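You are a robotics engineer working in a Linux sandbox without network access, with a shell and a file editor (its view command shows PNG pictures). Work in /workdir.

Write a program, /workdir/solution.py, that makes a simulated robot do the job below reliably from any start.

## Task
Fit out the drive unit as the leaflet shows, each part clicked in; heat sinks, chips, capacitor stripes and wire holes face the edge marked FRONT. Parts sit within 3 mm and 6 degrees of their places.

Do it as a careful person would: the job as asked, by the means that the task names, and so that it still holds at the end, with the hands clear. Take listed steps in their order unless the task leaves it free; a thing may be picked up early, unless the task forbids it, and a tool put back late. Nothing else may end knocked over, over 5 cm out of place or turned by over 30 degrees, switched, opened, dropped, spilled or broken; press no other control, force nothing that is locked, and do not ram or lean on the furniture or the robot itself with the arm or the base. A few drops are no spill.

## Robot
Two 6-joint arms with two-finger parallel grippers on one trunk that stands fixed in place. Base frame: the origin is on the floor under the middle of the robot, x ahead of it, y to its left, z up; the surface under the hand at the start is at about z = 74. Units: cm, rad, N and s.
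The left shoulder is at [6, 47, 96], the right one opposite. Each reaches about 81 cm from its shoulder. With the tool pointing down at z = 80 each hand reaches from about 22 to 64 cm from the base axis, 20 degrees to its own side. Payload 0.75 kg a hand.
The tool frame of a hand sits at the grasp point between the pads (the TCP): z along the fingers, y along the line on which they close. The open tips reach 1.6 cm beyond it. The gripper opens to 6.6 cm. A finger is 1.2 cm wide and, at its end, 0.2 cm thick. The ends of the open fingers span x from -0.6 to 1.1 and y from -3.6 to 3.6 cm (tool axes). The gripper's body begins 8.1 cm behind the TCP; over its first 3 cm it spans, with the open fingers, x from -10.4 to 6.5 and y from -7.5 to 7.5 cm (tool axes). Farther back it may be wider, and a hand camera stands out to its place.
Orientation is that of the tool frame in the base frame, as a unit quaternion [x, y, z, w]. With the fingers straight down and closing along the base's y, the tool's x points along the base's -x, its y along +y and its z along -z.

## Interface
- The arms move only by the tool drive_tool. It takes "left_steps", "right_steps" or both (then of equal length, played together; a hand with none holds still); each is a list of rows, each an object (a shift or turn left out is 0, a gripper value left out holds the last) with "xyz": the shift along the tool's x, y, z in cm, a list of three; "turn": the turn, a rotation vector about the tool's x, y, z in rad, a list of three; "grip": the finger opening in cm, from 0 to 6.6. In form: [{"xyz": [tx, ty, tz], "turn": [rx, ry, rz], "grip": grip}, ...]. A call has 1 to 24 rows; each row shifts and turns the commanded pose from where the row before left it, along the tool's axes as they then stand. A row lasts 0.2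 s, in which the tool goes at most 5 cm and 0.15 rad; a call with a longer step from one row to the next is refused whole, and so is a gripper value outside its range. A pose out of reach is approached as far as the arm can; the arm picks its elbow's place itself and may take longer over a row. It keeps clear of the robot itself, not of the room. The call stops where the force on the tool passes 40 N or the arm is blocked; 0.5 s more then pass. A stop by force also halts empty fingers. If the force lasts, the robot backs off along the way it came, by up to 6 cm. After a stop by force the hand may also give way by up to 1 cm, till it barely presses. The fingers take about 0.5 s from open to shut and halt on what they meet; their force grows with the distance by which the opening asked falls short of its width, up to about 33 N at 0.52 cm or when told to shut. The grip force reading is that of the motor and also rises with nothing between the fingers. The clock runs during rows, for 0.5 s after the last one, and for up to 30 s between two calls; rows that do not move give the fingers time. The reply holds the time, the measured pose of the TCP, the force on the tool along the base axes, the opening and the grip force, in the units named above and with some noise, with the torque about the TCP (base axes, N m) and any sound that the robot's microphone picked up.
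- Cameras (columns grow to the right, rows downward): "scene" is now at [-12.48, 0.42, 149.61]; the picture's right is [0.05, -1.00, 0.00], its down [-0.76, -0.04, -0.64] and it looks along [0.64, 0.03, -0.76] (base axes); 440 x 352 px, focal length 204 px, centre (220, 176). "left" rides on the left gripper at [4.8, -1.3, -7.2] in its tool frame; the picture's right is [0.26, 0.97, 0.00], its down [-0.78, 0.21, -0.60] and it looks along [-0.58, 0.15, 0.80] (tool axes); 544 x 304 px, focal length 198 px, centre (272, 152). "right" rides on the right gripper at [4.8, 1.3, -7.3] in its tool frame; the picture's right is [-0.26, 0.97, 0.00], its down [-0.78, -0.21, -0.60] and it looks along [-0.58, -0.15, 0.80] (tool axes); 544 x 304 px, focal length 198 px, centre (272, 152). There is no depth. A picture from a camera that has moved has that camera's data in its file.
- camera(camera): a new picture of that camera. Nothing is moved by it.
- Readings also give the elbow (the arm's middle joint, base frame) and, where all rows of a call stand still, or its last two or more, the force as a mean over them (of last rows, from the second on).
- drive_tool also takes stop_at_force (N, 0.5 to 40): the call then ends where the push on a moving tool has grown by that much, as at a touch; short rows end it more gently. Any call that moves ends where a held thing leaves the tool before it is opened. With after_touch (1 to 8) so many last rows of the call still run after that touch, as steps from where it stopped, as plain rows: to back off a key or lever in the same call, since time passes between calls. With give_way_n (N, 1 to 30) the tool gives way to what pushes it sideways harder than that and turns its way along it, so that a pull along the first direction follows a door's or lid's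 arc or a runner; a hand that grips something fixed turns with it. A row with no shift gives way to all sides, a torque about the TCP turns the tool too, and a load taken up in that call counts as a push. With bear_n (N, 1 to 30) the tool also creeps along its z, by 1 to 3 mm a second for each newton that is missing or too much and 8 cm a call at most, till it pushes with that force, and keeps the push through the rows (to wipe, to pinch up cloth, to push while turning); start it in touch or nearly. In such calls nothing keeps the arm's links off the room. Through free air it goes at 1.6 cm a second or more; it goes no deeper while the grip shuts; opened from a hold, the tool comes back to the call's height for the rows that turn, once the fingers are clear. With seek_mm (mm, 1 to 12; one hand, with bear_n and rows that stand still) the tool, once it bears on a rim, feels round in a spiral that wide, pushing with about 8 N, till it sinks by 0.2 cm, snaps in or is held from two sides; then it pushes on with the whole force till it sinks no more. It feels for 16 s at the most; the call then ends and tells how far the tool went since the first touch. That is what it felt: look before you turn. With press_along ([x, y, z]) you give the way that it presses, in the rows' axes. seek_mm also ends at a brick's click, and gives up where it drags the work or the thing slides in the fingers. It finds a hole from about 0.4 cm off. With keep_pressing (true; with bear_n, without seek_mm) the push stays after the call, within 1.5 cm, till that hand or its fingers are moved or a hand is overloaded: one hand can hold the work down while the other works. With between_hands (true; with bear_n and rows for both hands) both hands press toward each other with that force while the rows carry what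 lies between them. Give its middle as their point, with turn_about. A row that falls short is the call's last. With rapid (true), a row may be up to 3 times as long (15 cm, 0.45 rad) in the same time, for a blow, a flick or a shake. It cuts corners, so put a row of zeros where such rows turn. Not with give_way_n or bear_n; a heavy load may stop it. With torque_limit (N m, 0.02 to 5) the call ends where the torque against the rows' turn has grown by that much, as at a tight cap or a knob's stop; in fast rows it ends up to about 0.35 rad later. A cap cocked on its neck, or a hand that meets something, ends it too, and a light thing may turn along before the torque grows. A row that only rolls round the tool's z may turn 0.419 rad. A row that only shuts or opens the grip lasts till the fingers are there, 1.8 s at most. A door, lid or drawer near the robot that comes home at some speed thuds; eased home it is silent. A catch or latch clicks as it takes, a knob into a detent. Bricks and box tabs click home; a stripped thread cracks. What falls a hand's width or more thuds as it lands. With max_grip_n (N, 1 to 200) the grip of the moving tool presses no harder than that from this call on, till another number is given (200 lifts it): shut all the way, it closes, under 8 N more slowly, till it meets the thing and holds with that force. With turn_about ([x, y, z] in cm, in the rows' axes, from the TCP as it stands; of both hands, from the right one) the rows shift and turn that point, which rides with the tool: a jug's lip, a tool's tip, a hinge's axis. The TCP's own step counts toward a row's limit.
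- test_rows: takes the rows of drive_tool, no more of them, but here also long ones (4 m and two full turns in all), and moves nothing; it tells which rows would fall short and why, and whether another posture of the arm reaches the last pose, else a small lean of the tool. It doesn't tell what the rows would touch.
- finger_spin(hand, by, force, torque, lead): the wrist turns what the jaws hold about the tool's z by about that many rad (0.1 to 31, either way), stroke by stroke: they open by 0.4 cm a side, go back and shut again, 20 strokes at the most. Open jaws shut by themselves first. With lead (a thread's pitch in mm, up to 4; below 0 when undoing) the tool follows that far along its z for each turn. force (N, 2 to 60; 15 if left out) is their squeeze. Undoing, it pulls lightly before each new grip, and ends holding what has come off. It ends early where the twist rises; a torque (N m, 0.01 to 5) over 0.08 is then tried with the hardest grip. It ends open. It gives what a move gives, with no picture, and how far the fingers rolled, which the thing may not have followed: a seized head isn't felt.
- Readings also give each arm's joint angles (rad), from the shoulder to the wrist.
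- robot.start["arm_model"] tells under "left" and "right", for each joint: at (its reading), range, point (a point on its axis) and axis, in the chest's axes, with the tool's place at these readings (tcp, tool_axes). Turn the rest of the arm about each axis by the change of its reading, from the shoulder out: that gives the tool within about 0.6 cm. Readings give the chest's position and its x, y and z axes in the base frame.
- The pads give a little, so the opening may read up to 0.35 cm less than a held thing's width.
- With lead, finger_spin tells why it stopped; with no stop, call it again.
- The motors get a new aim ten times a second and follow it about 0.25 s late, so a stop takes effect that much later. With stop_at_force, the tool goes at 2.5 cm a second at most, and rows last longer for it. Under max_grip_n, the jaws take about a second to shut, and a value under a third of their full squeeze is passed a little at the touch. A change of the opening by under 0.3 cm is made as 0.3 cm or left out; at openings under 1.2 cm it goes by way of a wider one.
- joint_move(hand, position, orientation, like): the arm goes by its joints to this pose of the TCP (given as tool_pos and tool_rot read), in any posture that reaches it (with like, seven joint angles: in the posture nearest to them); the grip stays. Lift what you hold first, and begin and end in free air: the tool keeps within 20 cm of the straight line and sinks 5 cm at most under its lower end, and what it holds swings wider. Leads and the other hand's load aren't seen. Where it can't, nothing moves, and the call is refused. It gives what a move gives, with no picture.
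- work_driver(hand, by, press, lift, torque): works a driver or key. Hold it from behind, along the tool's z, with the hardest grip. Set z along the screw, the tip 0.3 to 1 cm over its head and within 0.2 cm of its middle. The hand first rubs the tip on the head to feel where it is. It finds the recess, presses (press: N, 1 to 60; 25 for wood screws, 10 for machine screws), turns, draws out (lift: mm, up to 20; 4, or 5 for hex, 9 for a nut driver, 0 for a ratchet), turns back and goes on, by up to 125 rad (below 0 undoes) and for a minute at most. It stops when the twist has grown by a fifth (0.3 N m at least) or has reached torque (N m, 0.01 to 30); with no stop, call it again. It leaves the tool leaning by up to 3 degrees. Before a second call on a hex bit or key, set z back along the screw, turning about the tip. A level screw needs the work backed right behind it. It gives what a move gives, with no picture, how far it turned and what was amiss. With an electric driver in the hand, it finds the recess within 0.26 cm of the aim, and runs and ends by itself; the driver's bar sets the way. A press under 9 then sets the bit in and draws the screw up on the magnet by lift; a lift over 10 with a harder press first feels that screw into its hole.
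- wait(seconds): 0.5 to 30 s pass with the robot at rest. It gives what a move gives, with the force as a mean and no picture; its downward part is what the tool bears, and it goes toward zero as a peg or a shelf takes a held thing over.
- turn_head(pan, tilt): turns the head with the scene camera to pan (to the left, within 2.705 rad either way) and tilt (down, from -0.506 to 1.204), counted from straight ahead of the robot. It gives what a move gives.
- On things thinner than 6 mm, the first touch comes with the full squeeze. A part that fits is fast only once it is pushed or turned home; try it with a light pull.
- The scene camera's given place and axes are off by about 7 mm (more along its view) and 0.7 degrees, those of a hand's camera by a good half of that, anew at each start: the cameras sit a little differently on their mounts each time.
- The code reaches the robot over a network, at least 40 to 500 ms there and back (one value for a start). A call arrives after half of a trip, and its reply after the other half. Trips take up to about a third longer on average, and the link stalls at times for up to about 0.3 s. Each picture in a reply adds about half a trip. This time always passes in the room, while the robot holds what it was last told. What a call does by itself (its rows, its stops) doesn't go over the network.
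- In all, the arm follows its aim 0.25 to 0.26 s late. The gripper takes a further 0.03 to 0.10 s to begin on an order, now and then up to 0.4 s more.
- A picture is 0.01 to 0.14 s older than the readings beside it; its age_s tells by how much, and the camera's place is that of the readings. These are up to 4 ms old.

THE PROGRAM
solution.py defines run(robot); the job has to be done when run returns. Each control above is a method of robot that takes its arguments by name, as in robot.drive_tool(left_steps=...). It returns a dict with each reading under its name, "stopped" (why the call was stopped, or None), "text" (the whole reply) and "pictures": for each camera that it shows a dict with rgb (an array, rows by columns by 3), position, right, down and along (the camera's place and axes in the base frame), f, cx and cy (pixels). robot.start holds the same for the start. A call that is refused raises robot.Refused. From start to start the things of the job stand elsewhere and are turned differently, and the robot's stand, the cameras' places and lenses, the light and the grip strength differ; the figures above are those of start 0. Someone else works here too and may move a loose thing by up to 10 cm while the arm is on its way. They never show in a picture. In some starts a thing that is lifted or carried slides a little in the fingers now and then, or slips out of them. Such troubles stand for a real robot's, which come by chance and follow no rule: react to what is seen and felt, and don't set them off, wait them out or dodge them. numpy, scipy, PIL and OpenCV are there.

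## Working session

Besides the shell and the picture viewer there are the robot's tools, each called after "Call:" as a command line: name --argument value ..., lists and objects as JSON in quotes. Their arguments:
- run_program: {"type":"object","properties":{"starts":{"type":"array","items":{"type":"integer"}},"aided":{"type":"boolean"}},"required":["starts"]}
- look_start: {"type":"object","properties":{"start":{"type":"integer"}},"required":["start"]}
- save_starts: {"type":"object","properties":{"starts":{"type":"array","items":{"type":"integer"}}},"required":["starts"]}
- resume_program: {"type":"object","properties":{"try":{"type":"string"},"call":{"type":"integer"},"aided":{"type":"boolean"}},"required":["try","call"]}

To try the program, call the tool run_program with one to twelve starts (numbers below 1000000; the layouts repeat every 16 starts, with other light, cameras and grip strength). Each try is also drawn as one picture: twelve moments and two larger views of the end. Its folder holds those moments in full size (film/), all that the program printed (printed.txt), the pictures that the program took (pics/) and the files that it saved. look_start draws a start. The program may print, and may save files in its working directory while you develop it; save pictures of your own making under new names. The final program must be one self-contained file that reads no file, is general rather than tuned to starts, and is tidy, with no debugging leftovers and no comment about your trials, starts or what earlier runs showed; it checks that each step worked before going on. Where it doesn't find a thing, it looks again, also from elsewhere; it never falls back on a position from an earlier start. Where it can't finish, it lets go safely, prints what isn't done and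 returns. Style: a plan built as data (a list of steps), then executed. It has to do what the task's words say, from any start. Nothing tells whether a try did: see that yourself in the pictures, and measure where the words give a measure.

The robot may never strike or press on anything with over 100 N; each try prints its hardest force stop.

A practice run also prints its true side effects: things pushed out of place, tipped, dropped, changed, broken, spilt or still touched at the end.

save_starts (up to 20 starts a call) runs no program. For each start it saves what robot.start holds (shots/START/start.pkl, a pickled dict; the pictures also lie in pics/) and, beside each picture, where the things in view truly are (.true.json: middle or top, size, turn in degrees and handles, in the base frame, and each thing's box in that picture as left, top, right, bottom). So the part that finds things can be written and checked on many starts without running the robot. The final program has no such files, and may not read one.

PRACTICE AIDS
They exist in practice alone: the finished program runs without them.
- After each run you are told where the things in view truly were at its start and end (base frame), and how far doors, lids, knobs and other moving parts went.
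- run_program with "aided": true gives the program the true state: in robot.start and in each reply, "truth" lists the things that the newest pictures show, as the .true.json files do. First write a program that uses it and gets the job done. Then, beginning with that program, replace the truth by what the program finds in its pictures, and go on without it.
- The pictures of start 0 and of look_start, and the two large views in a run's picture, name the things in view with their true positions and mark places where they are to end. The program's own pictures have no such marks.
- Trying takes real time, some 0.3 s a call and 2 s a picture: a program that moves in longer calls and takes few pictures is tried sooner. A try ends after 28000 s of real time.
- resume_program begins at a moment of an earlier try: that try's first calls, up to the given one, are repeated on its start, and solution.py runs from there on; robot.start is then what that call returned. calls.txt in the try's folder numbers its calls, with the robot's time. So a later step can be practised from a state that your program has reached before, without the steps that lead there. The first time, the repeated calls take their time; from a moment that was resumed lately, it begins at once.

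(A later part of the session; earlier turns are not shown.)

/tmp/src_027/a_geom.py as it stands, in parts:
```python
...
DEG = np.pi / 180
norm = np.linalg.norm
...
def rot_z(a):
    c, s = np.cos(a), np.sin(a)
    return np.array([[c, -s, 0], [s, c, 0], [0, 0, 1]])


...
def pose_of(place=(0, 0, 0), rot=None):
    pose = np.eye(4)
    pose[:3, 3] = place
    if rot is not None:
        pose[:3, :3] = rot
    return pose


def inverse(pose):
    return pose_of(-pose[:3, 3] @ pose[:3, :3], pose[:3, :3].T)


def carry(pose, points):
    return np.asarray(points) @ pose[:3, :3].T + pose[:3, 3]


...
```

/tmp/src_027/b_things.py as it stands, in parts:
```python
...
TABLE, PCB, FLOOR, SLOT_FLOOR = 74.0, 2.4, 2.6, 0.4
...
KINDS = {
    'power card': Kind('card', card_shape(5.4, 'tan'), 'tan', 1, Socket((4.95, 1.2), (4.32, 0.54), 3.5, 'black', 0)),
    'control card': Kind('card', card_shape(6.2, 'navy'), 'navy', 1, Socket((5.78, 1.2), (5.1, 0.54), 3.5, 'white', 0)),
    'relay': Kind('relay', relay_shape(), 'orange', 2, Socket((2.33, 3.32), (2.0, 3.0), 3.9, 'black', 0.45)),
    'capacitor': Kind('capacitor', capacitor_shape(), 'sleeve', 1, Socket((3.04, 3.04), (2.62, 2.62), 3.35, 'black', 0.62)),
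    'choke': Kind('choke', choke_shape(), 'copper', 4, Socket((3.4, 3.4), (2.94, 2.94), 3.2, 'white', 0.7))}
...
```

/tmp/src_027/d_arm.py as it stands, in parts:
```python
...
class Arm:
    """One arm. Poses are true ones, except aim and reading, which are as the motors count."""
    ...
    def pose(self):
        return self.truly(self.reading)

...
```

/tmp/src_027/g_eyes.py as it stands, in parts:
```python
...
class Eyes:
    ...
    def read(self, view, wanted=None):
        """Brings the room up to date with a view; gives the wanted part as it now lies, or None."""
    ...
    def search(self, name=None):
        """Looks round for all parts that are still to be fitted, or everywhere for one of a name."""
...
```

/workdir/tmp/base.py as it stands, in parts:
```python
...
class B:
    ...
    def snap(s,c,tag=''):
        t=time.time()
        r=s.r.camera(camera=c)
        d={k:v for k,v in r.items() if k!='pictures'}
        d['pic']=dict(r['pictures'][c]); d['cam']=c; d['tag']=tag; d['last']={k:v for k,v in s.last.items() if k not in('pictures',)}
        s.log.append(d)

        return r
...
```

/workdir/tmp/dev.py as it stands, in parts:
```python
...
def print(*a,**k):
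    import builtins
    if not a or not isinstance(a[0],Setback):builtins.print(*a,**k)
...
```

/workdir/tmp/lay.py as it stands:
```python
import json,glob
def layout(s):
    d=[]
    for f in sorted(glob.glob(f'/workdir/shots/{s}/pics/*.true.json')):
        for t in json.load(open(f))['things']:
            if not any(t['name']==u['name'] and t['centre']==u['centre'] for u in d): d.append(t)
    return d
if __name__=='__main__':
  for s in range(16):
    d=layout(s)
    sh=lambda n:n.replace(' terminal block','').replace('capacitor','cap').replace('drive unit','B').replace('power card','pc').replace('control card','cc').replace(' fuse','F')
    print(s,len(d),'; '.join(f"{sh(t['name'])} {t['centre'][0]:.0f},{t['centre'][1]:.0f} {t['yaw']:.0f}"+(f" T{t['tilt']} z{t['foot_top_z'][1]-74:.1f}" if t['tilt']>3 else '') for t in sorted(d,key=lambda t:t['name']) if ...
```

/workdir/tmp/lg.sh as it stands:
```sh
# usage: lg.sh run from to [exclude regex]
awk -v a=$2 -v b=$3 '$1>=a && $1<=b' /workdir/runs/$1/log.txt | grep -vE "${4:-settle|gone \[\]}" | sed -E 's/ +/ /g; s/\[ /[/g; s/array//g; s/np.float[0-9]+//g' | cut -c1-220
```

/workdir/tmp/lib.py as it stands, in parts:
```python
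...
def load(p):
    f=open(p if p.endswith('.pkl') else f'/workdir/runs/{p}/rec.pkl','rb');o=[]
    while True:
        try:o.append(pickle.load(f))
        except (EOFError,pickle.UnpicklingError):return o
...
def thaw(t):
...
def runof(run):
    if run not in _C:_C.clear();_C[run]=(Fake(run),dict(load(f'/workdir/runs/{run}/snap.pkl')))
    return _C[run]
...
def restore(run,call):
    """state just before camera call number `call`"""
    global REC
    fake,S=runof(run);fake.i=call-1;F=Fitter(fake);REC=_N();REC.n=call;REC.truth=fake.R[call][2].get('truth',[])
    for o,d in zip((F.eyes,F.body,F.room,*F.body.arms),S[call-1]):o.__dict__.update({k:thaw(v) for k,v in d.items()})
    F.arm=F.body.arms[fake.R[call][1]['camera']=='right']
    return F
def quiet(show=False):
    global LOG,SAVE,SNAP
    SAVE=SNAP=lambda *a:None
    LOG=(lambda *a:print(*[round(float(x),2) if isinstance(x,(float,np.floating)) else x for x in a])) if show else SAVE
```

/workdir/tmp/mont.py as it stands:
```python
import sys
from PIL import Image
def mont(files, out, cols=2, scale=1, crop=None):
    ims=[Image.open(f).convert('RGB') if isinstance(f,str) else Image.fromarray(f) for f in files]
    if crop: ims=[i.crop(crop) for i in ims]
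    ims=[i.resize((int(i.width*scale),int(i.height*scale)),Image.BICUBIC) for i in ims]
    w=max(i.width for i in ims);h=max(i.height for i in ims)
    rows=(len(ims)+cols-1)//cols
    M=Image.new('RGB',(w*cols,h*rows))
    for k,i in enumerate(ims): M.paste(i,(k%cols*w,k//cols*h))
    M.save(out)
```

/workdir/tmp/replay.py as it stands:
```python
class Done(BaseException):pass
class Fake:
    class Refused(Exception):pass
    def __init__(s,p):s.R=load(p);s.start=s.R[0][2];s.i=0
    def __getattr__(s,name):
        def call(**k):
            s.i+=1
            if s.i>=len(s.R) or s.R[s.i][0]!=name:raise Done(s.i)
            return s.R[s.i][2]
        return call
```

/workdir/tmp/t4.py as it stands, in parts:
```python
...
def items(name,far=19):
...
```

```bash
cd /workdir && cat tmp/dm.py; python3 tmp/dm.py 027_start81 355,386,472,618 2 1; sh tmp/lg.sh 027_start81 351 378 'settle|gone \[\]' | cut -c1-200
```

```text
# dm.py run n1,n2,.. [cols] [scale] [crop l,t,r,b]  -> tmp/a.png  (dbg pictures)
import sys,glob
sys.path.insert(0,'/workdir/tmp')
from mont import mont
F=[f for n in sys.argv[2].split(',') for f in sorted(glob.glob(f'/workdir/runs/{sys.argv[1]}/dbg/{int(n):04d}_*'))]
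a=sys.argv
mont(F,'/workdir/tmp/a.png',int(a[3]) if len(a)>3 else 2,float(a[4]) if len(a)>4 else .7,tuple(map(int,a[5].split(','))) if len(a)>5 else None)
351 518 hold firm 0.79 2946 loose 0.79 2951 [0. -0. 0. 0. -0.02 -0.1 ]
351 518 move 0 1.11 0
353 521 hold firm 0.77 2558 loose 0.77 2548 [0. 0.01 -0.01 0. 0.02 0.27]
353 521 board 0.76 1.83 [0. 0.11 0.01 0.2 0.18 -0.11]
355 524 hold firm 0.8 2353 loose 0.81 2371 [0.04 0.03 -0.03 -0.08 0.01 -0.1 ]
355 524 board 0.76 4.67 [-0.11 0.02 0.14 -0.17 0.25 -0.28]
356 526 over [0.01 -0.05 1.53 0.31 -0.34 0.15]
357 527 press [-0.04 -0.05 1.3 ] load 0.0 0.0 0.22
358 528 press [-0.14 -0.1 0.82] load 0.0 -0.2 0.22
359 529 press [-0.06 -0.1 0.69] load 0.0 -0.2 0.04
360 530 press [-0.05 0. 0.65] load 0.0 -0.2 0.22
361 531 press [0.04 0.03 0.64] load 1.48 1.5 0.22
362 532 press [0.07 0.04 0.65] load 3.01 4.3 0.22
363 533 press [0.07 0.04 0.65] load 4.52 7.0 0.22
364 534 press [0.06 0.04 0.64] load 6.56 7.6 0.3
365 535 press [0.05 0.02 0.64] load 9.65 11.7 0.45
366 536 press [0.06 0.01 0.66] load 12.81 14.8 0.45
367 538 press [0.07 0.02 0.66] load 14.6 14.6 0.45
368 538 press [0.06 0.01 0.67] load 16.0 16.0 0.45
369 540 press [0.06 0.01 0.67] load 19.09 19.4 0.45
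370 541 press [0.06 0.01 0.68] load 19.3 19.3 0.45
371 542 press [0.06 0.01 0.67] load 22.32 22.7 0.45
372 543 press [0.11 0.09 0.63] load 23.1 23.1 0.45
373 544 press [0.07 0.05 0.64] load 26.24 27.3 0.45
375 545 SEEN capacitor False [0.01 0.09 0.55 0.32 0.32 -0.55] lean 30.32 [('true', ([-0.18, -0.43, 0.8 ]), -3.0, 4)]
378 550 SETBACK the capacitor did not click in
```

View /workdir/tmp/a.png

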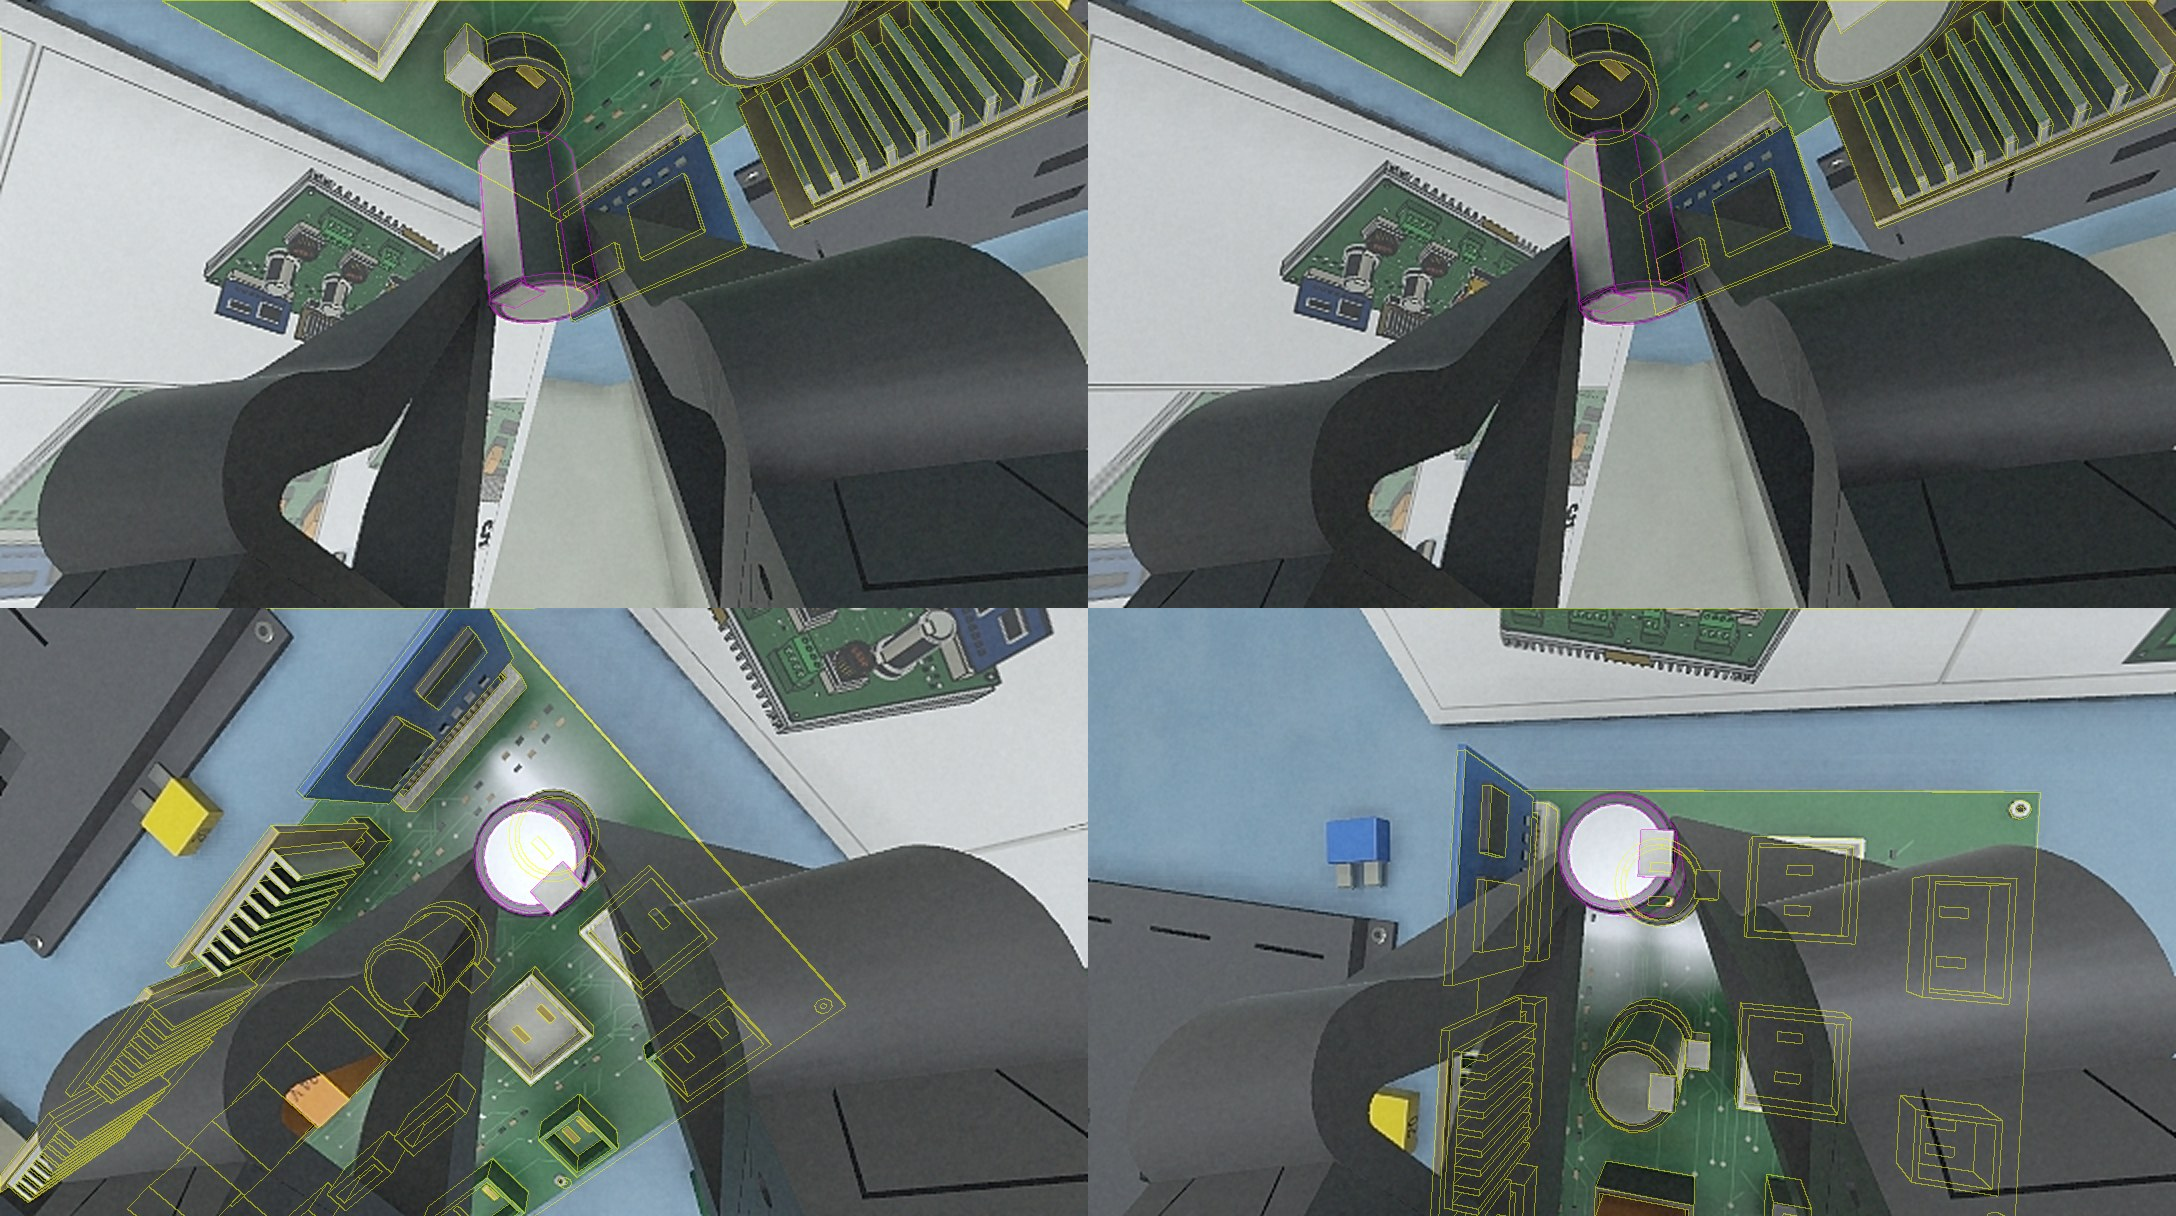

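```bash
cd /workdir && cat > tmp/k2.py <<'E'
import re,glob,sys,numpy as np,collections
np.set_printoptions(precision=1,suppress=True,linewidth=200)
D=collections.defaultdict(list)
for f in sorted(sum([glob.glob(f'runs/{r}_*/log.txt') for r in sys.argv[1:]],[])):
    P=[]
    for l in open(f):
        m=re.search(r"STEP Step\(part='(.*?)', x=(.*?), y=(.*?)\)",l)
        if m:st=m.groups()[:2]
        if ' over ' in l:P=[]
        m=re.search(r'press \[(.*?)\] load (\S+) (\S+)',l)
        if m:P.append([*map(float,m[1].split()),float(m[2]),float(m[3])])
        m=re.search(r"SEEN (.*?) (True|False) \[(.*?)\] lean (\S+)",l)
        if m and P:
            P=np.array(P);D[st,m[2]].append((P[:,4].max(),float(m[4])));P=[]
for k,v in D.items():
    v=np.array(v);print(k,len(v),np.percentile(v[:,0],[0,25,50,75,100]))
    if 'capacitor' in k[0]:print('    ',[(int(a),int(b)) for a,b in v])
E
python3 tmp/k2.py 021 022 027
```

```text
(('power card', '-10.0'), 'True') 36 [ 5.3  9.3 10.8 12.4 14.1]
(('power card', '-3.4'), 'True') 36 [ 7.4  9.2 10.  12.  16.8]
(('power card', '3.2'), 'True') 36 [ 7.8 10.2 11.2 13.7 19.3]
(('control card', '10.1'), 'True') 36 [ 6.8  9.6 10.6 11.4 16.2]
(('relay', '-11.0'), 'True') 36 [ 7.7 11.6 13.2 14.2 18.2]
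(('relay', '-6.2'), 'True') 36 [ 7.7 11.9 13.7 14.5 17.3]
(('relay', '-1.4'), 'True') 36 [ 8.  11.7 12.9 14.  21.7]
(('capacitor', '4.5'), 'True') 36 [ 6.4 12.2 14.9 17.2 21.2]
     [(14, 7), (18, 15), (19, 6), (14, 30), (14, 0), (14, 0), (15, 8), (14, 0), (12, 22), (15, 0), (18, 6), (11, 0), (20, 3), (12, 15), (12, 5), (12, 37), (10, 0), (12, 0), (6, 1), (15, 0), (12, 7), (11, 22), (21, 0), (15, 23), (16, 0), (17, 14), (17, 6), (20, 14), (14, 7), (10, 14), (12, 6), (16, 28), (14, 1), (17, 1), (17, 0), (16, 14)]
(('capacitor', '10.3'), 'True') 35 [ 8.8 12.2 13.9 17.4 20.1]
     [(12, 23), (16, 29), (12, 7), (11, 38), (17, 0), (8, 1), (10, 22), (18, 22), (13, 15), (18, 2), (13, 1), (18, 0), (11, 21), (12, 29), (15, 6), (16, 0), (16, 0), (13, 0), (18, 0), (11, 22), (12, 13), (15, 24), (12, 13), (9, 0), (15, 7), (20, 0), (19, 0), (16, 7), (17, 39), (13, 7), (10, 29), (13, 0), (9, 0), (18, 0), (18, 5)]
(('choke', '4.5'), 'True') 35 [ 9.3 12.6 14.5 16.9 21.4]
(('choke', '10.3'), 'True') 34 [ 8.1 12.6 14.7 17.6 24.3]
(('blue fuse', '-11.0'), 'True') 34 [11.6 13.4 14.8 17.2 21.8]
(('red fuse', '-6.2'), 'True') 34 [ 8.4 11.9 13.9 15.8 20.8]
(('yellow fuse', '-1.4'), 'True') 33 [10.4 13.  14.  16.6 25.6]
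(('3-way terminal block', '-10.8'), 'True') 34 [ 7.5 12.6 14.5 16.8 24.2]
(('5-way terminal block', '-4.0'), 'True') 34 [ 5.4 13.4 15.3 17.6 22.1]
(('2-way terminal block', '2.5'), 'True') 34 [ 5.9 11.7 13.9 17.  20. ]
(('4-way terminal block', '9.0'), 'True') 34 [ 8.7 13.1 14.8 17.2 22.7]
(('capacitor', '10.3'), 'False') 22 [24.3 25.8 28.2 29.6 31. ]
     [(25, 38), (25, 45), (28, 45), (24, 44), (31, 45), (30, 45), (27, 43), (29, 43), (30, 45), (28, 44), (30, 44), (24, 17), (25, 15), (27, 30), (28, 33), (30, 36), (26, 24), (28, 23), (29, 28), (26, 27), (29, 30), (24, 27)]
(('yellow fuse', '-1.4'), 'False') 1 [24.5 24.5 24.5 24.5 24.5]
(('choke', '10.3'), 'False') 1 [26.2 26.2 26.2 26.2 26.2]
(('control card', '10.1'), 'False') 18 [ 8.8  9.2 10.1 13.3 29.6]
(('power card', '3.2'), 'False') 1 [26.6 26.6 26.6 26.6 26.6]
(('2-way terminal block', '2.5'), 'False') 1 [28. 28. 28. 28. 28.]
(('3-way terminal block', '-10.8'), 'False') 1 [24.7 24.7 24.7 24.7 24.7]
(('choke', '4.5'), 'False') 1 [29.3 29.3 29.3 29.3 29.3]
(('capacitor', '4.5'), 'False') 1 [26.6 26.6 26.6 26.6 26.6]
     [(26, 2)]
(('relay', '-1.4'), 'False') 1 [26.1 26.1 26.1 26.1 26.1]
(('relay', '-6.2'), 'False') 1 [24.2 24.2 24.2 24.2 24.2]
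```

```bash
cd /workdir && cat > tmp/k3.py <<'E'
exec(open('/workdir/tmp/lib.py').read())
import collections
rows=[]
for f in sorted(sum([glob.glob(f'runs/{r}_*/log.txt') for r in sys.argv[1:]],[])):
    run=f.split('/')[1];S=dict(load(f'/workdir/runs/{run}/snap.pkl'));P=[];over=None
    for l in open(f):
        m=re.search(r"STEP Step\(part='(.*?)', x=(.*?), y=(.*?)\)",l)
        if m:st=m.groups()[:2]
        if ' over ' in l:P=[];over=int(l.split()[0])
        m=re.search(r'press \[(.*?)\] load (\S+) (\S+)',l)
        if m:P.append([*map(float,m[1].split()),float(m[2]),float(m[3])])
        m=re.search(r"SEEN (.*?) (True|False) \[(.*?)\] lean (\S+)",l)
        if m and P and over:
            P=np.array(P);n=max(k for k in S if k<=over);s=S[n]
            a=[{k:thaw(v) for k,v in d.items()} for d in s[3:]];a=[x for x in a if x['part']][0];B=thaw(s[2]['board'])
            A=Arm.__new__(Arm);A.__dict__.update(a);T=A.pose
            rows.append(dict(run=run,n=over,st=st,ok=m[2]=='True',seen=np.array(m[3].split(),float),lean=float(m[4]),P=P,T=T,hold=A.hold,mount=A.mount,B=B,q=A.joints,side=A.side,sort=KINDS[st[0]].sort));P=[];over=None
pickle.dump(rows,open('tmp/presses.pkl','wb'))
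E
python3 tmp/k3.py 021 022 027; cat > tmp/k4.py <<'E'
exec(open('/workdir/tmp/lib.py').read())
rows=pickle.load(open('tmp/presses.pkl','rb'))
for r in sorted(rows,key=lambda r:r['lean']):
    if r['sort']!='capacitor' or r['lean']<10 or '67' in r['run']:continue
    T=r['T'];ac=np.cross(T[:3,1],Z);ac/=norm(ac);ac*=np.sign(ac@T[:3,2]);P=r['P']
    part=T@r['hold'];cam=(T@r['mount'])[:3,3]-carry(part,(0,0,2));camang=np.degrees(np.arctan2(cam@ac,cam[2]))
    i=np.argmax(P[:,3]>2.5);j=np.argmax(P[:,3]>7)
    k=np.argmax(P[:,2]<0.85)
    print(r['run'][:3],r['run'][9:],r['n'],'ok ' if r['ok'] else 'BAD','lean %2.0f cam %3.0f'%(r['lean'],camang),'z@2.5N %.2f z@7N %.2f'%(P[i,2],P[j,2]),'across at rim',(P[max(k-1,0):k+2,:3]@ac),'z',P[max(k-1,0):k+2,2],'end %.2f'%((part[:3,:3]@r['seen'][:3])@ac),'%.2f'%r['seen'][2])
E
python3 tmp/k4.py
```

```text
022 73 417 ok  lean 14 cam -38 z@2.5N 0.09 z@7N 0.06 across at rim [0.01 0.05 0.05] z [0.86 0.81 0.41] end 0.04 0.01
022 75 399 ok  lean 14 cam -38 z@2.5N 0.62 z@7N -0.08 across at rim [ 0.12 -0.06 -0.06] z [1.07 0.71 0.7 ] end 0.00 -0.04
027 77 383 ok  lean 14 cam -39 z@2.5N 0.11 z@7N 0.10 across at rim [-0.11  0.15  0.08] z [0.89 0.81 0.78] end 0.01 -0.00
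027 89 356 ok  lean 15 cam -42 z@2.5N 0.05 z@7N 0.05 across at rim [ 0.06 -0.18 -0.17] z [1.05 0.76 0.75] end 0.12 -0.01
027 79 411 ok  lean 15 cam -40 z@2.5N 0.04 z@7N 0.02 across at rim [ 0.01 -0.02  0.06] z [0.93 0.77 0.53] end 0.06 -0.13
027 81 299 ok  lean 15 cam -41 z@2.5N 0.57 z@7N 0.07 across at rim [ 0.01 -0.06 -0.05] z [0.98 0.73 0.73] end 0.11 -0.06
022 65 312 ok  lean 15 cam -42 z@2.5N 0.03 z@7N 0.05 across at rim [ 0.   -0.07 -0.05] z [0.88 0.67 0.64] end 0.05 -0.09
021 59 363 ok  lean 15 cam -40 z@2.5N 0.61 z@7N -0.08 across at rim [ 0.16  0.04 -0.03] z [0.91 0.73 0.66] end -0.07 -0.04
027 80 425 BAD lean 15 cam  11 z@2.5N 0.74 z@7N 0.78 across at rim [0.03 0.1  0.18] z [0.87 0.76 0.72] end -0.54 -0.88
021 49 291 ok  lean 16 cam -41 z@2.5N 0.16 z@7N 0.16 across at rim [-0.16 -0.13  0.06] z [1.04 0.84 0.83] end 0.07 0.03
027 80 393 BAD lean 17 cam   9 z@2.5N 0.62 z@7N 0.63 across at rim [-0.07 -0.05  0.1 ] z [0.91 0.75 0.71] end -0.09 0.56
022 64 418 ok  lean 22 cam -51 z@2.5N 0.62 z@7N -0.02 across at rim [ 0.15 -0.    0.  ] z [1.03 0.84 0.77] end 0.02 -0.01
022 72 407 ok  lean 22 cam -47 z@2.5N 0.11 z@7N -0.02 across at rim [-0.01 -0.04 -0.01] z [1.01 0.78 0.69] end 0.13 -0.02
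022 73 383 ok  lean 22 cam -46 z@2.5N 0.15 z@7N 0.12 across at rim [ 0.05 -0.04 -0.04] z [1.16 0.82 0.81] end 0.07 0.06
021 59 308 ok  lean 22 cam -48 z@2.5N -0.02 z@7N -0.04 across at rim [0.06 0.03 0.02] z [0.89 0.57 0.42] end 0.08 -0.09
021 58 422 ok  lean 23 cam -48 z@2.5N 0.15 z@7N 0.12 across at rim [0.12 0.05 0.01] z [0.85 0.75 0.65] end 0.02 0.05
021 56 432 ok  lean 23 cam -48 z@2.5N 0.10 z@7N 0.00 across at rim [0.13 0.02 0.05] z [0.9  0.66 0.58] end 0.04 0.01
021 48 420 ok  lean 23 cam -48 z@2.5N 0.08 z@7N 0.06 across at rim [-0.1  -0.12  0.14] z [1.02 0.73 0.44] end 0.13 -0.02
027 81 507 BAD lean 23 cam   3 z@2.5N 0.58 z@7N 0.60 across at rim [-0.01 -0.05  0.03] z [0.9 0.6 0.6] end 0.22 0.46
022 75 307 ok  lean 23 cam -48 z@2.5N 0.04 z@7N 0.03 across at rim [ 0.04 -0.08 -0.04] z [1.1  0.79 0.67] end 0.05 -0.03
022 74 437 ok  lean 24 cam -48 z@2.5N 0.02 z@7N 0.01 across at rim [ 0.03  0.09 -0.01] z [0.86 0.7  0.67] end 0.13 -0.07
027 81 473 BAD lean 25 cam   3 z@2.5N 0.63 z@7N 0.64 across at rim [ 0.1  -0.21 -0.14] z [1.19 0.66 0.67] end 0.27 0.54
027 83 521 BAD lean 27 cam  -2 z@2.5N 0.57 z@7N 0.59 across at rim [ 0.04 -0.11 -0.14] z [1.16 0.68 0.65] end -0.01 0.54
027 83 395 BAD lean 27 cam  -2 z@2.5N 0.61 z@7N 0.61 across at rim [-0.2  -0.03 -0.02] z [1.2  0.74 0.66] end -0.03 0.51
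027 83 335 ok  lean 28 cam -54 z@2.5N 0.06 z@7N 0.05 across at rim [-0.06  0.03  0.1 ] z [1.15 0.72 0.72] end 0.12 -0.03
027 81 539 BAD lean 29 cam  -1 z@2.5N 0.57 z@7N 0.57 across at rim [-0.02 -0.17  0.01] z [1.01 0.6  0.65] end 0.66 -0.26
022 65 383 ok  lean 30 cam -57 z@2.5N 0.65 z@7N 0.61 across at rim [-0.11 -0.18  0.02] z [1.18 0.79 0.88] end -0.03 -0.06
027 83 559 ok  lean 30 cam  -4 z@2.5N -0.04 z@7N -0.04 across at rim [-0.02 -0.12 -0.02] z [1.07 0.64 0.65] end 0.07 -0.12
021 49 349 ok  lean 30 cam -55 z@2.5N 0.66 z@7N 0.15 across at rim [0.05 0.02 0.04] z [0.9  0.74 0.73] end 0.05 0.02
027 81 356 BAD lean 30 cam -56 z@2.5N 0.65 z@7N 0.64 across at rim [-0.06 -0.15 -0.12] z [1.3  0.82 0.69] end 0.08 0.55
027 83 460 BAD lean 30 cam -53 z@2.5N 0.70 z@7N 0.69 across at rim [0.03 0.05 0.07] z [0.89 0.71 0.7 ] end 0.03 0.52
021 51 323 ok  lean 30 cam -54 z@2.5N 0.50 z@7N 0.07 across at rim [ 0.07 -0.11 -0.01] z [1.25 0.84 1.11] end 0.03 -0.01
027 81 387 BAD lean 34 cam -60 z@2.5N 0.70 z@7N 0.70 across at rim [-0.06 -0.1   0.02] z [0.96 0.73 0.74] end 0.03 0.60
027 81 420 BAD lean 36 cam -62 z@2.5N 0.73 z@7N 0.74 across at rim [-0.05 -0.14 -0.13] z [1.16 0.76 0.75] end -0.13 0.67
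021 51 483 ok  lean 38 cam -59 z@2.5N -0.00 z@7N -0.03 across at rim [-0.   -0.15 -0.11] z [1.15 0.69 0.7 ] end 0.04 -0.11
021 51 422 BAD lean 39 cam -59 z@2.5N 0.77 z@7N 0.08 across at rim [-0.   -0.07 -0.03] z [1.16 0.84 0.79] end -0.12 0.11
027 81 619 ok  lean 40 cam -10 z@2.5N 0.55 z@7N 0.11 across at rim [ 0.01 -0.04 -0.03] z [0.87 0.59 0.58] end -0.02 0.00
```

```bash
cd /workdir && cat > tmp/k5.py <<'E'
exec(open('/workdir/tmp/lib.py').read())
rows=pickle.load(open('tmp/presses.pkl','rb'))
for s in ('power card','control card','relay','capacitor','choke','fuse','block'):
    R=[r for r in rows if s in r['st'][0]];rim=KINDS[R[0]['st'][0]].socket.top-FLOOR
    z=lambda r,f:r['P'][np.argmax(r['P'][:,3]>f),2] if (r['P'][:,3]>f).any() else -1
    print(s,'rim %.2f'%rim)
    for f in (4,7):
        print('   ',f,np.histogram([z(r,f)-rim for r in R if r['ok']],[-3,-.6,-.5,-.4,-.3,-.2,-.1,0,.1,.2,.3,2])[0],'bad',np.array([z(r,f)-rim for r in R if not r['ok'] and '67' not in r['run']]))
    E=[]
    for r in R:
        if r['ok']:
            T=r['T'];ac=np.cross(T[:3,1],Z);ac/=norm(ac);part=T@r['hold'];cam=(T@r['mount'])[:3,3]-carry(part,(0,0,2));cam/=norm(cam)
            out=T[:3,3]-(6,47*r['side'],0);out[2]=0;out/=norm(out)
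            e=part[:3,:3]@r['seen'][:3]
            for d in (X,Y):E.append([e@d,T[:3,2]@d,cam@d,out@d])
    E=np.array(E);c=np.linalg.lstsq(E[:,1:],E[:,0],rcond=None)[0];print('    end offset ~ along,cam,out',c,'sd %.3f -> %.3f'%(E[:,0].std(),(E[:,0]-E[:,1:]@c).std()))
    print('    end z',np.percentile([r['seen'][2] for r in R if r['ok']],[0,5,50,95,100]))
E
python3 tmp/k5.py; grep -n "SEEN relay" runs/027_start86/log.txt | cut -c1-200
```

```text
power card rim 0.90
    4 [ 9 15 33 32 17  1  0  0  0  0  0] bad [-0.17]
    7 [34 30 25 15  3  0  0  0  0  0  0] bad [-0.18]
    end offset ~ along,cam,out [-0.05 -0.03 -0.02] sd 0.061 -> 0.056
    end z [-0.25 -0.19 -0.01  0.1   0.13]
control card rim 0.90
    4 [4 2 0 4 5 5 1 0 0 0 0] bad [-0.46 -0.1  -1.19  0.06  0.31 -0.22 -0.15 -0.24  0.13  0.44 -0.29 -0.13 -0.31  0.02 -0.33 -0.05 -0.17]
    7 [7 2 5 2 3 1 1 0 0 0 0] bad [-0.6  -0.36 -1.2  -0.05  0.14 -0.43 -0.29 -0.3   0.12  0.27 -0.39 -0.32 -0.47 -0.18 -0.36 -0.3  -0.36]
    end offset ~ along,cam,out [ 0.02  0.05 -0.03] sd 0.063 -> 0.055
    end z [-0.18 -0.13  0.13  0.31  0.43]
relay rim 1.30
    4 [71  5  9 18  4  1  0  0  0  0  0] bad [-0.65 -0.04]
    7 [106   1   1   0   0   0   0   0   0   0   0] bad [-0.66 -0.03]
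    end offset ~ along,cam,out [ 0.02  0.02 -0.01] sd 0.039 -> 0.038
    end z [-0.13 -0.1   0.01  0.16  0.2 ]
capacitor rim 0.75
    4 [65  4  0  0  0  0  1  1  0  0  0] bad [-0.57 -0.35 -0.12 -0.01 -0.1  -0.05 -0.01 -0.12 -0.16 -0.18 -0.16 -0.05 -0.17]
    7 [67  2  0  0  0  1  1  0  0  0  0] bad [-0.67 -0.35 -0.12  0.03 -0.11 -0.05 -0.01 -0.11 -0.15 -0.18 -0.14 -0.06 -0.16]
    end offset ~ along,cam,out [ 0.05 -0.05 -0.01] sd 0.046 -> 0.039
    end z [-0.27 -0.16 -0.04  0.04  0.06]
choke rim 0.60
    4 [ 1 16 27 16  4  4  0  1  0  0  0] bad [-0.23 -0.15]
    7 [ 5 20 26 14  3  1  0  0  0  0  0] bad [-0.26 -0.21]
    end offset ~ along,cam,out [-0.1  -0.06 -0.02] sd 0.046 -> 0.042
    end z [-0.17 -0.09  0.05  0.19  0.29]
fuse rim 1.20
    4 [37 25 12 16  5  4  2  0  0  0  0] bad [-0.49]
    7 [86  7  5  2  1  0  0  0  0  0  0] bad [-0.66]
    end offset ~ along,cam,out [-0.    0.04 -0.03] sd 0.056 -> 0.047
    end z [-0.34 -0.15 -0.01  0.15  0.3 ]
block rim 0.80
    4 [97 18  7  4  3  4  0  2  0  0  0] bad [-0.21 -0.27]
    7 [112  14   6   0   2   0   0   1   0   0   0] bad [-0.23 -0.32]
    end offset ~ along,cam,out [ 0.11 -0.05  0.  ] sd 0.056 -> 0.047
    end z [-0.24 -0.14  0.01  0.17  0.35]
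346:317 560   SEEN relay True [-0.03 -0.04  0.14 -0.53  0.34  0.76] lean 36.83 [('true', array([-0.01, -0.07,  0.  ]), 0.0, 1)]
404:373 643   SEEN relay True [0.04 0.12 0.16 0.35 0.06 0.73] lean 38.34 [('true', array([ 0.01, -0.14,  0.  ]), 0.0, 1)]
486:444 765   SEEN relay True [0.01 0.   0.2  0.09 0.01 0.17] lean 14.51 [('true', array([-0.06, -0.19,  0.2 ]), 0.0, 1)]
```

```bash
cd /workdir && cat > tmp/k6.py <<'E'
exec(open('/workdir/tmp/lib.py').read())
quiet()
for run,a,b in (('027_start81',340,620),('027_start83',380,560),('027_start80',380,430)):
    fake,S=runof(run)
    for n in sorted(S):
        if not a<=n<=b:continue
        F=restore(run,n+1);arm=F.arm
        if not arm.part:continue
        T=fake.R[n+1][2]['truth'];p=arm.pose@arm.hold;m=carry(p,(0,0,2))
        c=[t for t in T if t['name']=='capacitor' and norm(t['centre']-m)<2.5];bd=[t for t in T if t['name']=='drive unit']
        ac=np.cross(arm.pose[:3,1],Z);ac/=norm(ac);ac*=np.sign(ac@arm.pose[:3,2])
        if c:
            e=''
            if bd:
                B=pose_of((*bd[0]['centre'][:2],74),rot_z(bd[0]['yaw']*DEG))@pose_of((0,-.21,0))
                d=B[:3,:3]@(carry(inverse(B),c[0]['centre'])-carry(inverse(F.room.board),m));e='rel err across %.2f z %.2f'%(d@ac,d[2]-.07)
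            print(run,n+1,'z %.1f'%m[2],'true tilt',c[0]['tilt'],'est tilt across %.1f'%np.degrees(p[:3,2]@ac),e)
print(c[0])
E
python3 tmp/k6.py
```

```text
027_start81 351 z 81.9 true tilt 0 est tilt across -0.7 rel err across -0.18 z 0.06
027_start81 353 z 84.8 true tilt 1 est tilt across 0.6 rel err across -0.20 z -0.04
027_start81 355 z 81.4 true tilt 1 est tilt across -0.3 rel err across -0.09 z -0.04
027_start81 380 z 92.0 true tilt 35 est tilt across -29.6 rel err across 0.12 z 0.06
027_start81 382 z 92.0 true tilt 35 est tilt across -29.4 rel err across 0.08 z 0.08
027_start81 384 z 84.7 true tilt 1 est tilt across 0.7 rel err across -0.05 z 0.01
027_start81 386 z 81.3 true tilt 0 est tilt across -0.5 rel err across -0.14 z 0.02
027_start81 412 z 92.1 true tilt 38 est tilt across -32.4 rel err across 0.08 z 0.04
027_start81 414 z 92.1 true tilt 38 est tilt across -32.0 rel err across 0.12 z 0.01
027_start81 416 z 84.8 true tilt 1 est tilt across 0.6 rel err across -0.07 z 0.05
027_start81 418 z 81.1 true tilt 1 est tilt across -0.0 rel err across -0.11 z -0.08
027_start81 444 z 92.0 true tilt 40 est tilt across -34.6 rel err across 0.09 z 0.05
027_start81 446 z 92.1 true tilt 39 est tilt across -34.3 rel err across 0.05 z -0.02
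027_start81 448 z 82.3 true tilt 0 est tilt across -0.2 rel err across -0.24 z -0.09
027_start81 468 z 82.0 true tilt 0 est tilt across 0.4 rel err across 0.03 z -0.06
027_start81 470 z 85.3 true tilt 3 est tilt across -0.4 rel err across -0.13 z -0.04
027_start81 472 z 80.8 true tilt 6 est tilt across -0.2 rel err across -0.25 z 0.04
027_start81 500 z 91.7 true tilt 29 est tilt across 21.5 rel err across -0.25 z 0.04
027_start81 502 z 91.7 true tilt 30 est tilt across 22.2 rel err across -0.18 z 0.06
027_start81 504 z 84.8 true tilt 4 est tilt across 0.3 rel err across -0.17 z -0.06
027_start81 506 z 81.2 true tilt 6 est tilt across -0.6 rel err across -0.28 z 0.01
027_start81 532 z 91.7 true tilt 32 est tilt across 21.6 rel err across -0.26 z 0.04
027_start81 534 z 91.7 true tilt 33 est tilt across 22.3 rel err across -0.20 z 0.12
027_start81 536 z 84.8 true tilt 4 est tilt across 0.3 rel err across -0.14 z 0.05
027_start81 538 z 81.3 true tilt 4 est tilt across -0.7 rel err across -0.20 z 0.12
027_start81 571 z 91.7 true tilt 47 est tilt across 26.1 rel err across 0.04 z 0.31
027_start81 573 z 91.7 true tilt 47 est tilt across 26.4 rel err across 0.01 z 0.30
027_start81 575 z 82.2 true tilt 1 est tilt across 0.2 rel err across -0.14 z 0.01
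027_start81 594 z 81.9 true tilt 1 est tilt across 0.5 rel err across -0.04 z 0.07
027_start81 596 z 82.3 true tilt 4 est tilt across -0.4 rel err across -0.20 z -0.13
027_start81 613 z 82.0 true tilt 0 est tilt across 0.4 rel err across -0.01 z -0.04
027_start81 616 z 84.8 true tilt 0 est tilt across 0.3 rel err across -0.02 z -0.06
027_start81 618 z 81.3 true tilt 2 est tilt across -0.2 rel err across 0.13 z 0.00
027_start83 388 z 82.0 true tilt 0 est tilt across -0.5 rel err across 0.17 z -0.07
027_start83 391 z 85.2 true tilt 2 est tilt across -0.1 rel err across -0.10 z 0.05
027_start83 393 z 80.8 true tilt 3 est tilt across -0.0 rel err across -0.12 z 0.05
027_start83 422 z 91.7 true tilt 34 est tilt across 25.4 rel err across 0.33 z 0.18
027_start83 424 z 91.8 true tilt 33 est tilt across 24.7 rel err across 0.37 z 0.15
027_start83 426 z 82.2 true tilt 3 est tilt across 0.7 rel err across -0.36 z 0.04
027_start83 450 z 82.0 true tilt 0 est tilt across 0.1 rel err across -0.36 z 0.12
027_start83 452 z 85.0 true tilt 0 est tilt across 0.1 rel err across -0.21 z -0.01
027_start83 457 z 80.6 true tilt 1 est tilt across 1.0 rel err across -0.16 z 0.08
027_start83 488 z 91.9 true tilt 37 est tilt across -29.3 rel err across 0.38 z 0.24
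027_start83 490 z 91.9 true tilt 37 est tilt across -29.8 rel err across 0.41 z 0.18
027_start83 492 z 82.4 true tilt 1 est tilt across 0.6 rel err across -0.41 z 0.08
027_start83 516 z 82.2 true tilt 0 est tilt across 0.2 rel err across -0.18 z -0.01
027_start83 518 z 84.8 true tilt 3 est tilt across 0.7 rel err across -0.14 z 0.06
027_start83 520 z 81.1 true tilt 3 est tilt across -0.0 rel err across -0.13 z 0.11
027_start83 549 z 92.2 true tilt 31 est tilt across 25.8 rel err across 0.34 z 0.07
027_start83 551 z 92.1 true tilt 31 est tilt across 25.4 rel err across 0.40 z 0.18
027_start83 554 z 85.3 true tilt 3 est tilt across -0.0 rel err across -0.13 z -0.11
027_start83 558 z 80.7 true tilt 2 est tilt across 0.4 rel err across -0.15 z 0.04
027_start80 388 z 81.8 true tilt 0 est tilt across -0.0 rel err across 0.07 z 0.19
027_start80 390 z 84.9 true tilt 1 est tilt across 0.3 rel err across 0.05 z 0.02
027_start80 392 z 81.4 true tilt 2 est tilt across -0.5 rel err across -0.05 z 0.13
027_start80 418 z 92.0 true tilt 24 est tilt across 16.1 rel err across -0.53 z 0.31
027_start80 420 z 92.0 true tilt 25 est tilt across 16.5 rel err across -0.50 z 0.24
027_start80 422 z 84.9 true tilt 6 est tilt across 0.1 rel err across -0.22 z -0.08
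027_start80 424 z 81.3 true tilt 7 est tilt across -0.3 rel err across -0.29 z -0.04
{'name': 'capacitor', 'centre': [44.6, 5.1, 81.3], 'size': [2.5, 2.5, 4.0], 'yaw': 83.0, 'tilt': 7, 'foot_top_z': [79.2, 83.5]}
```

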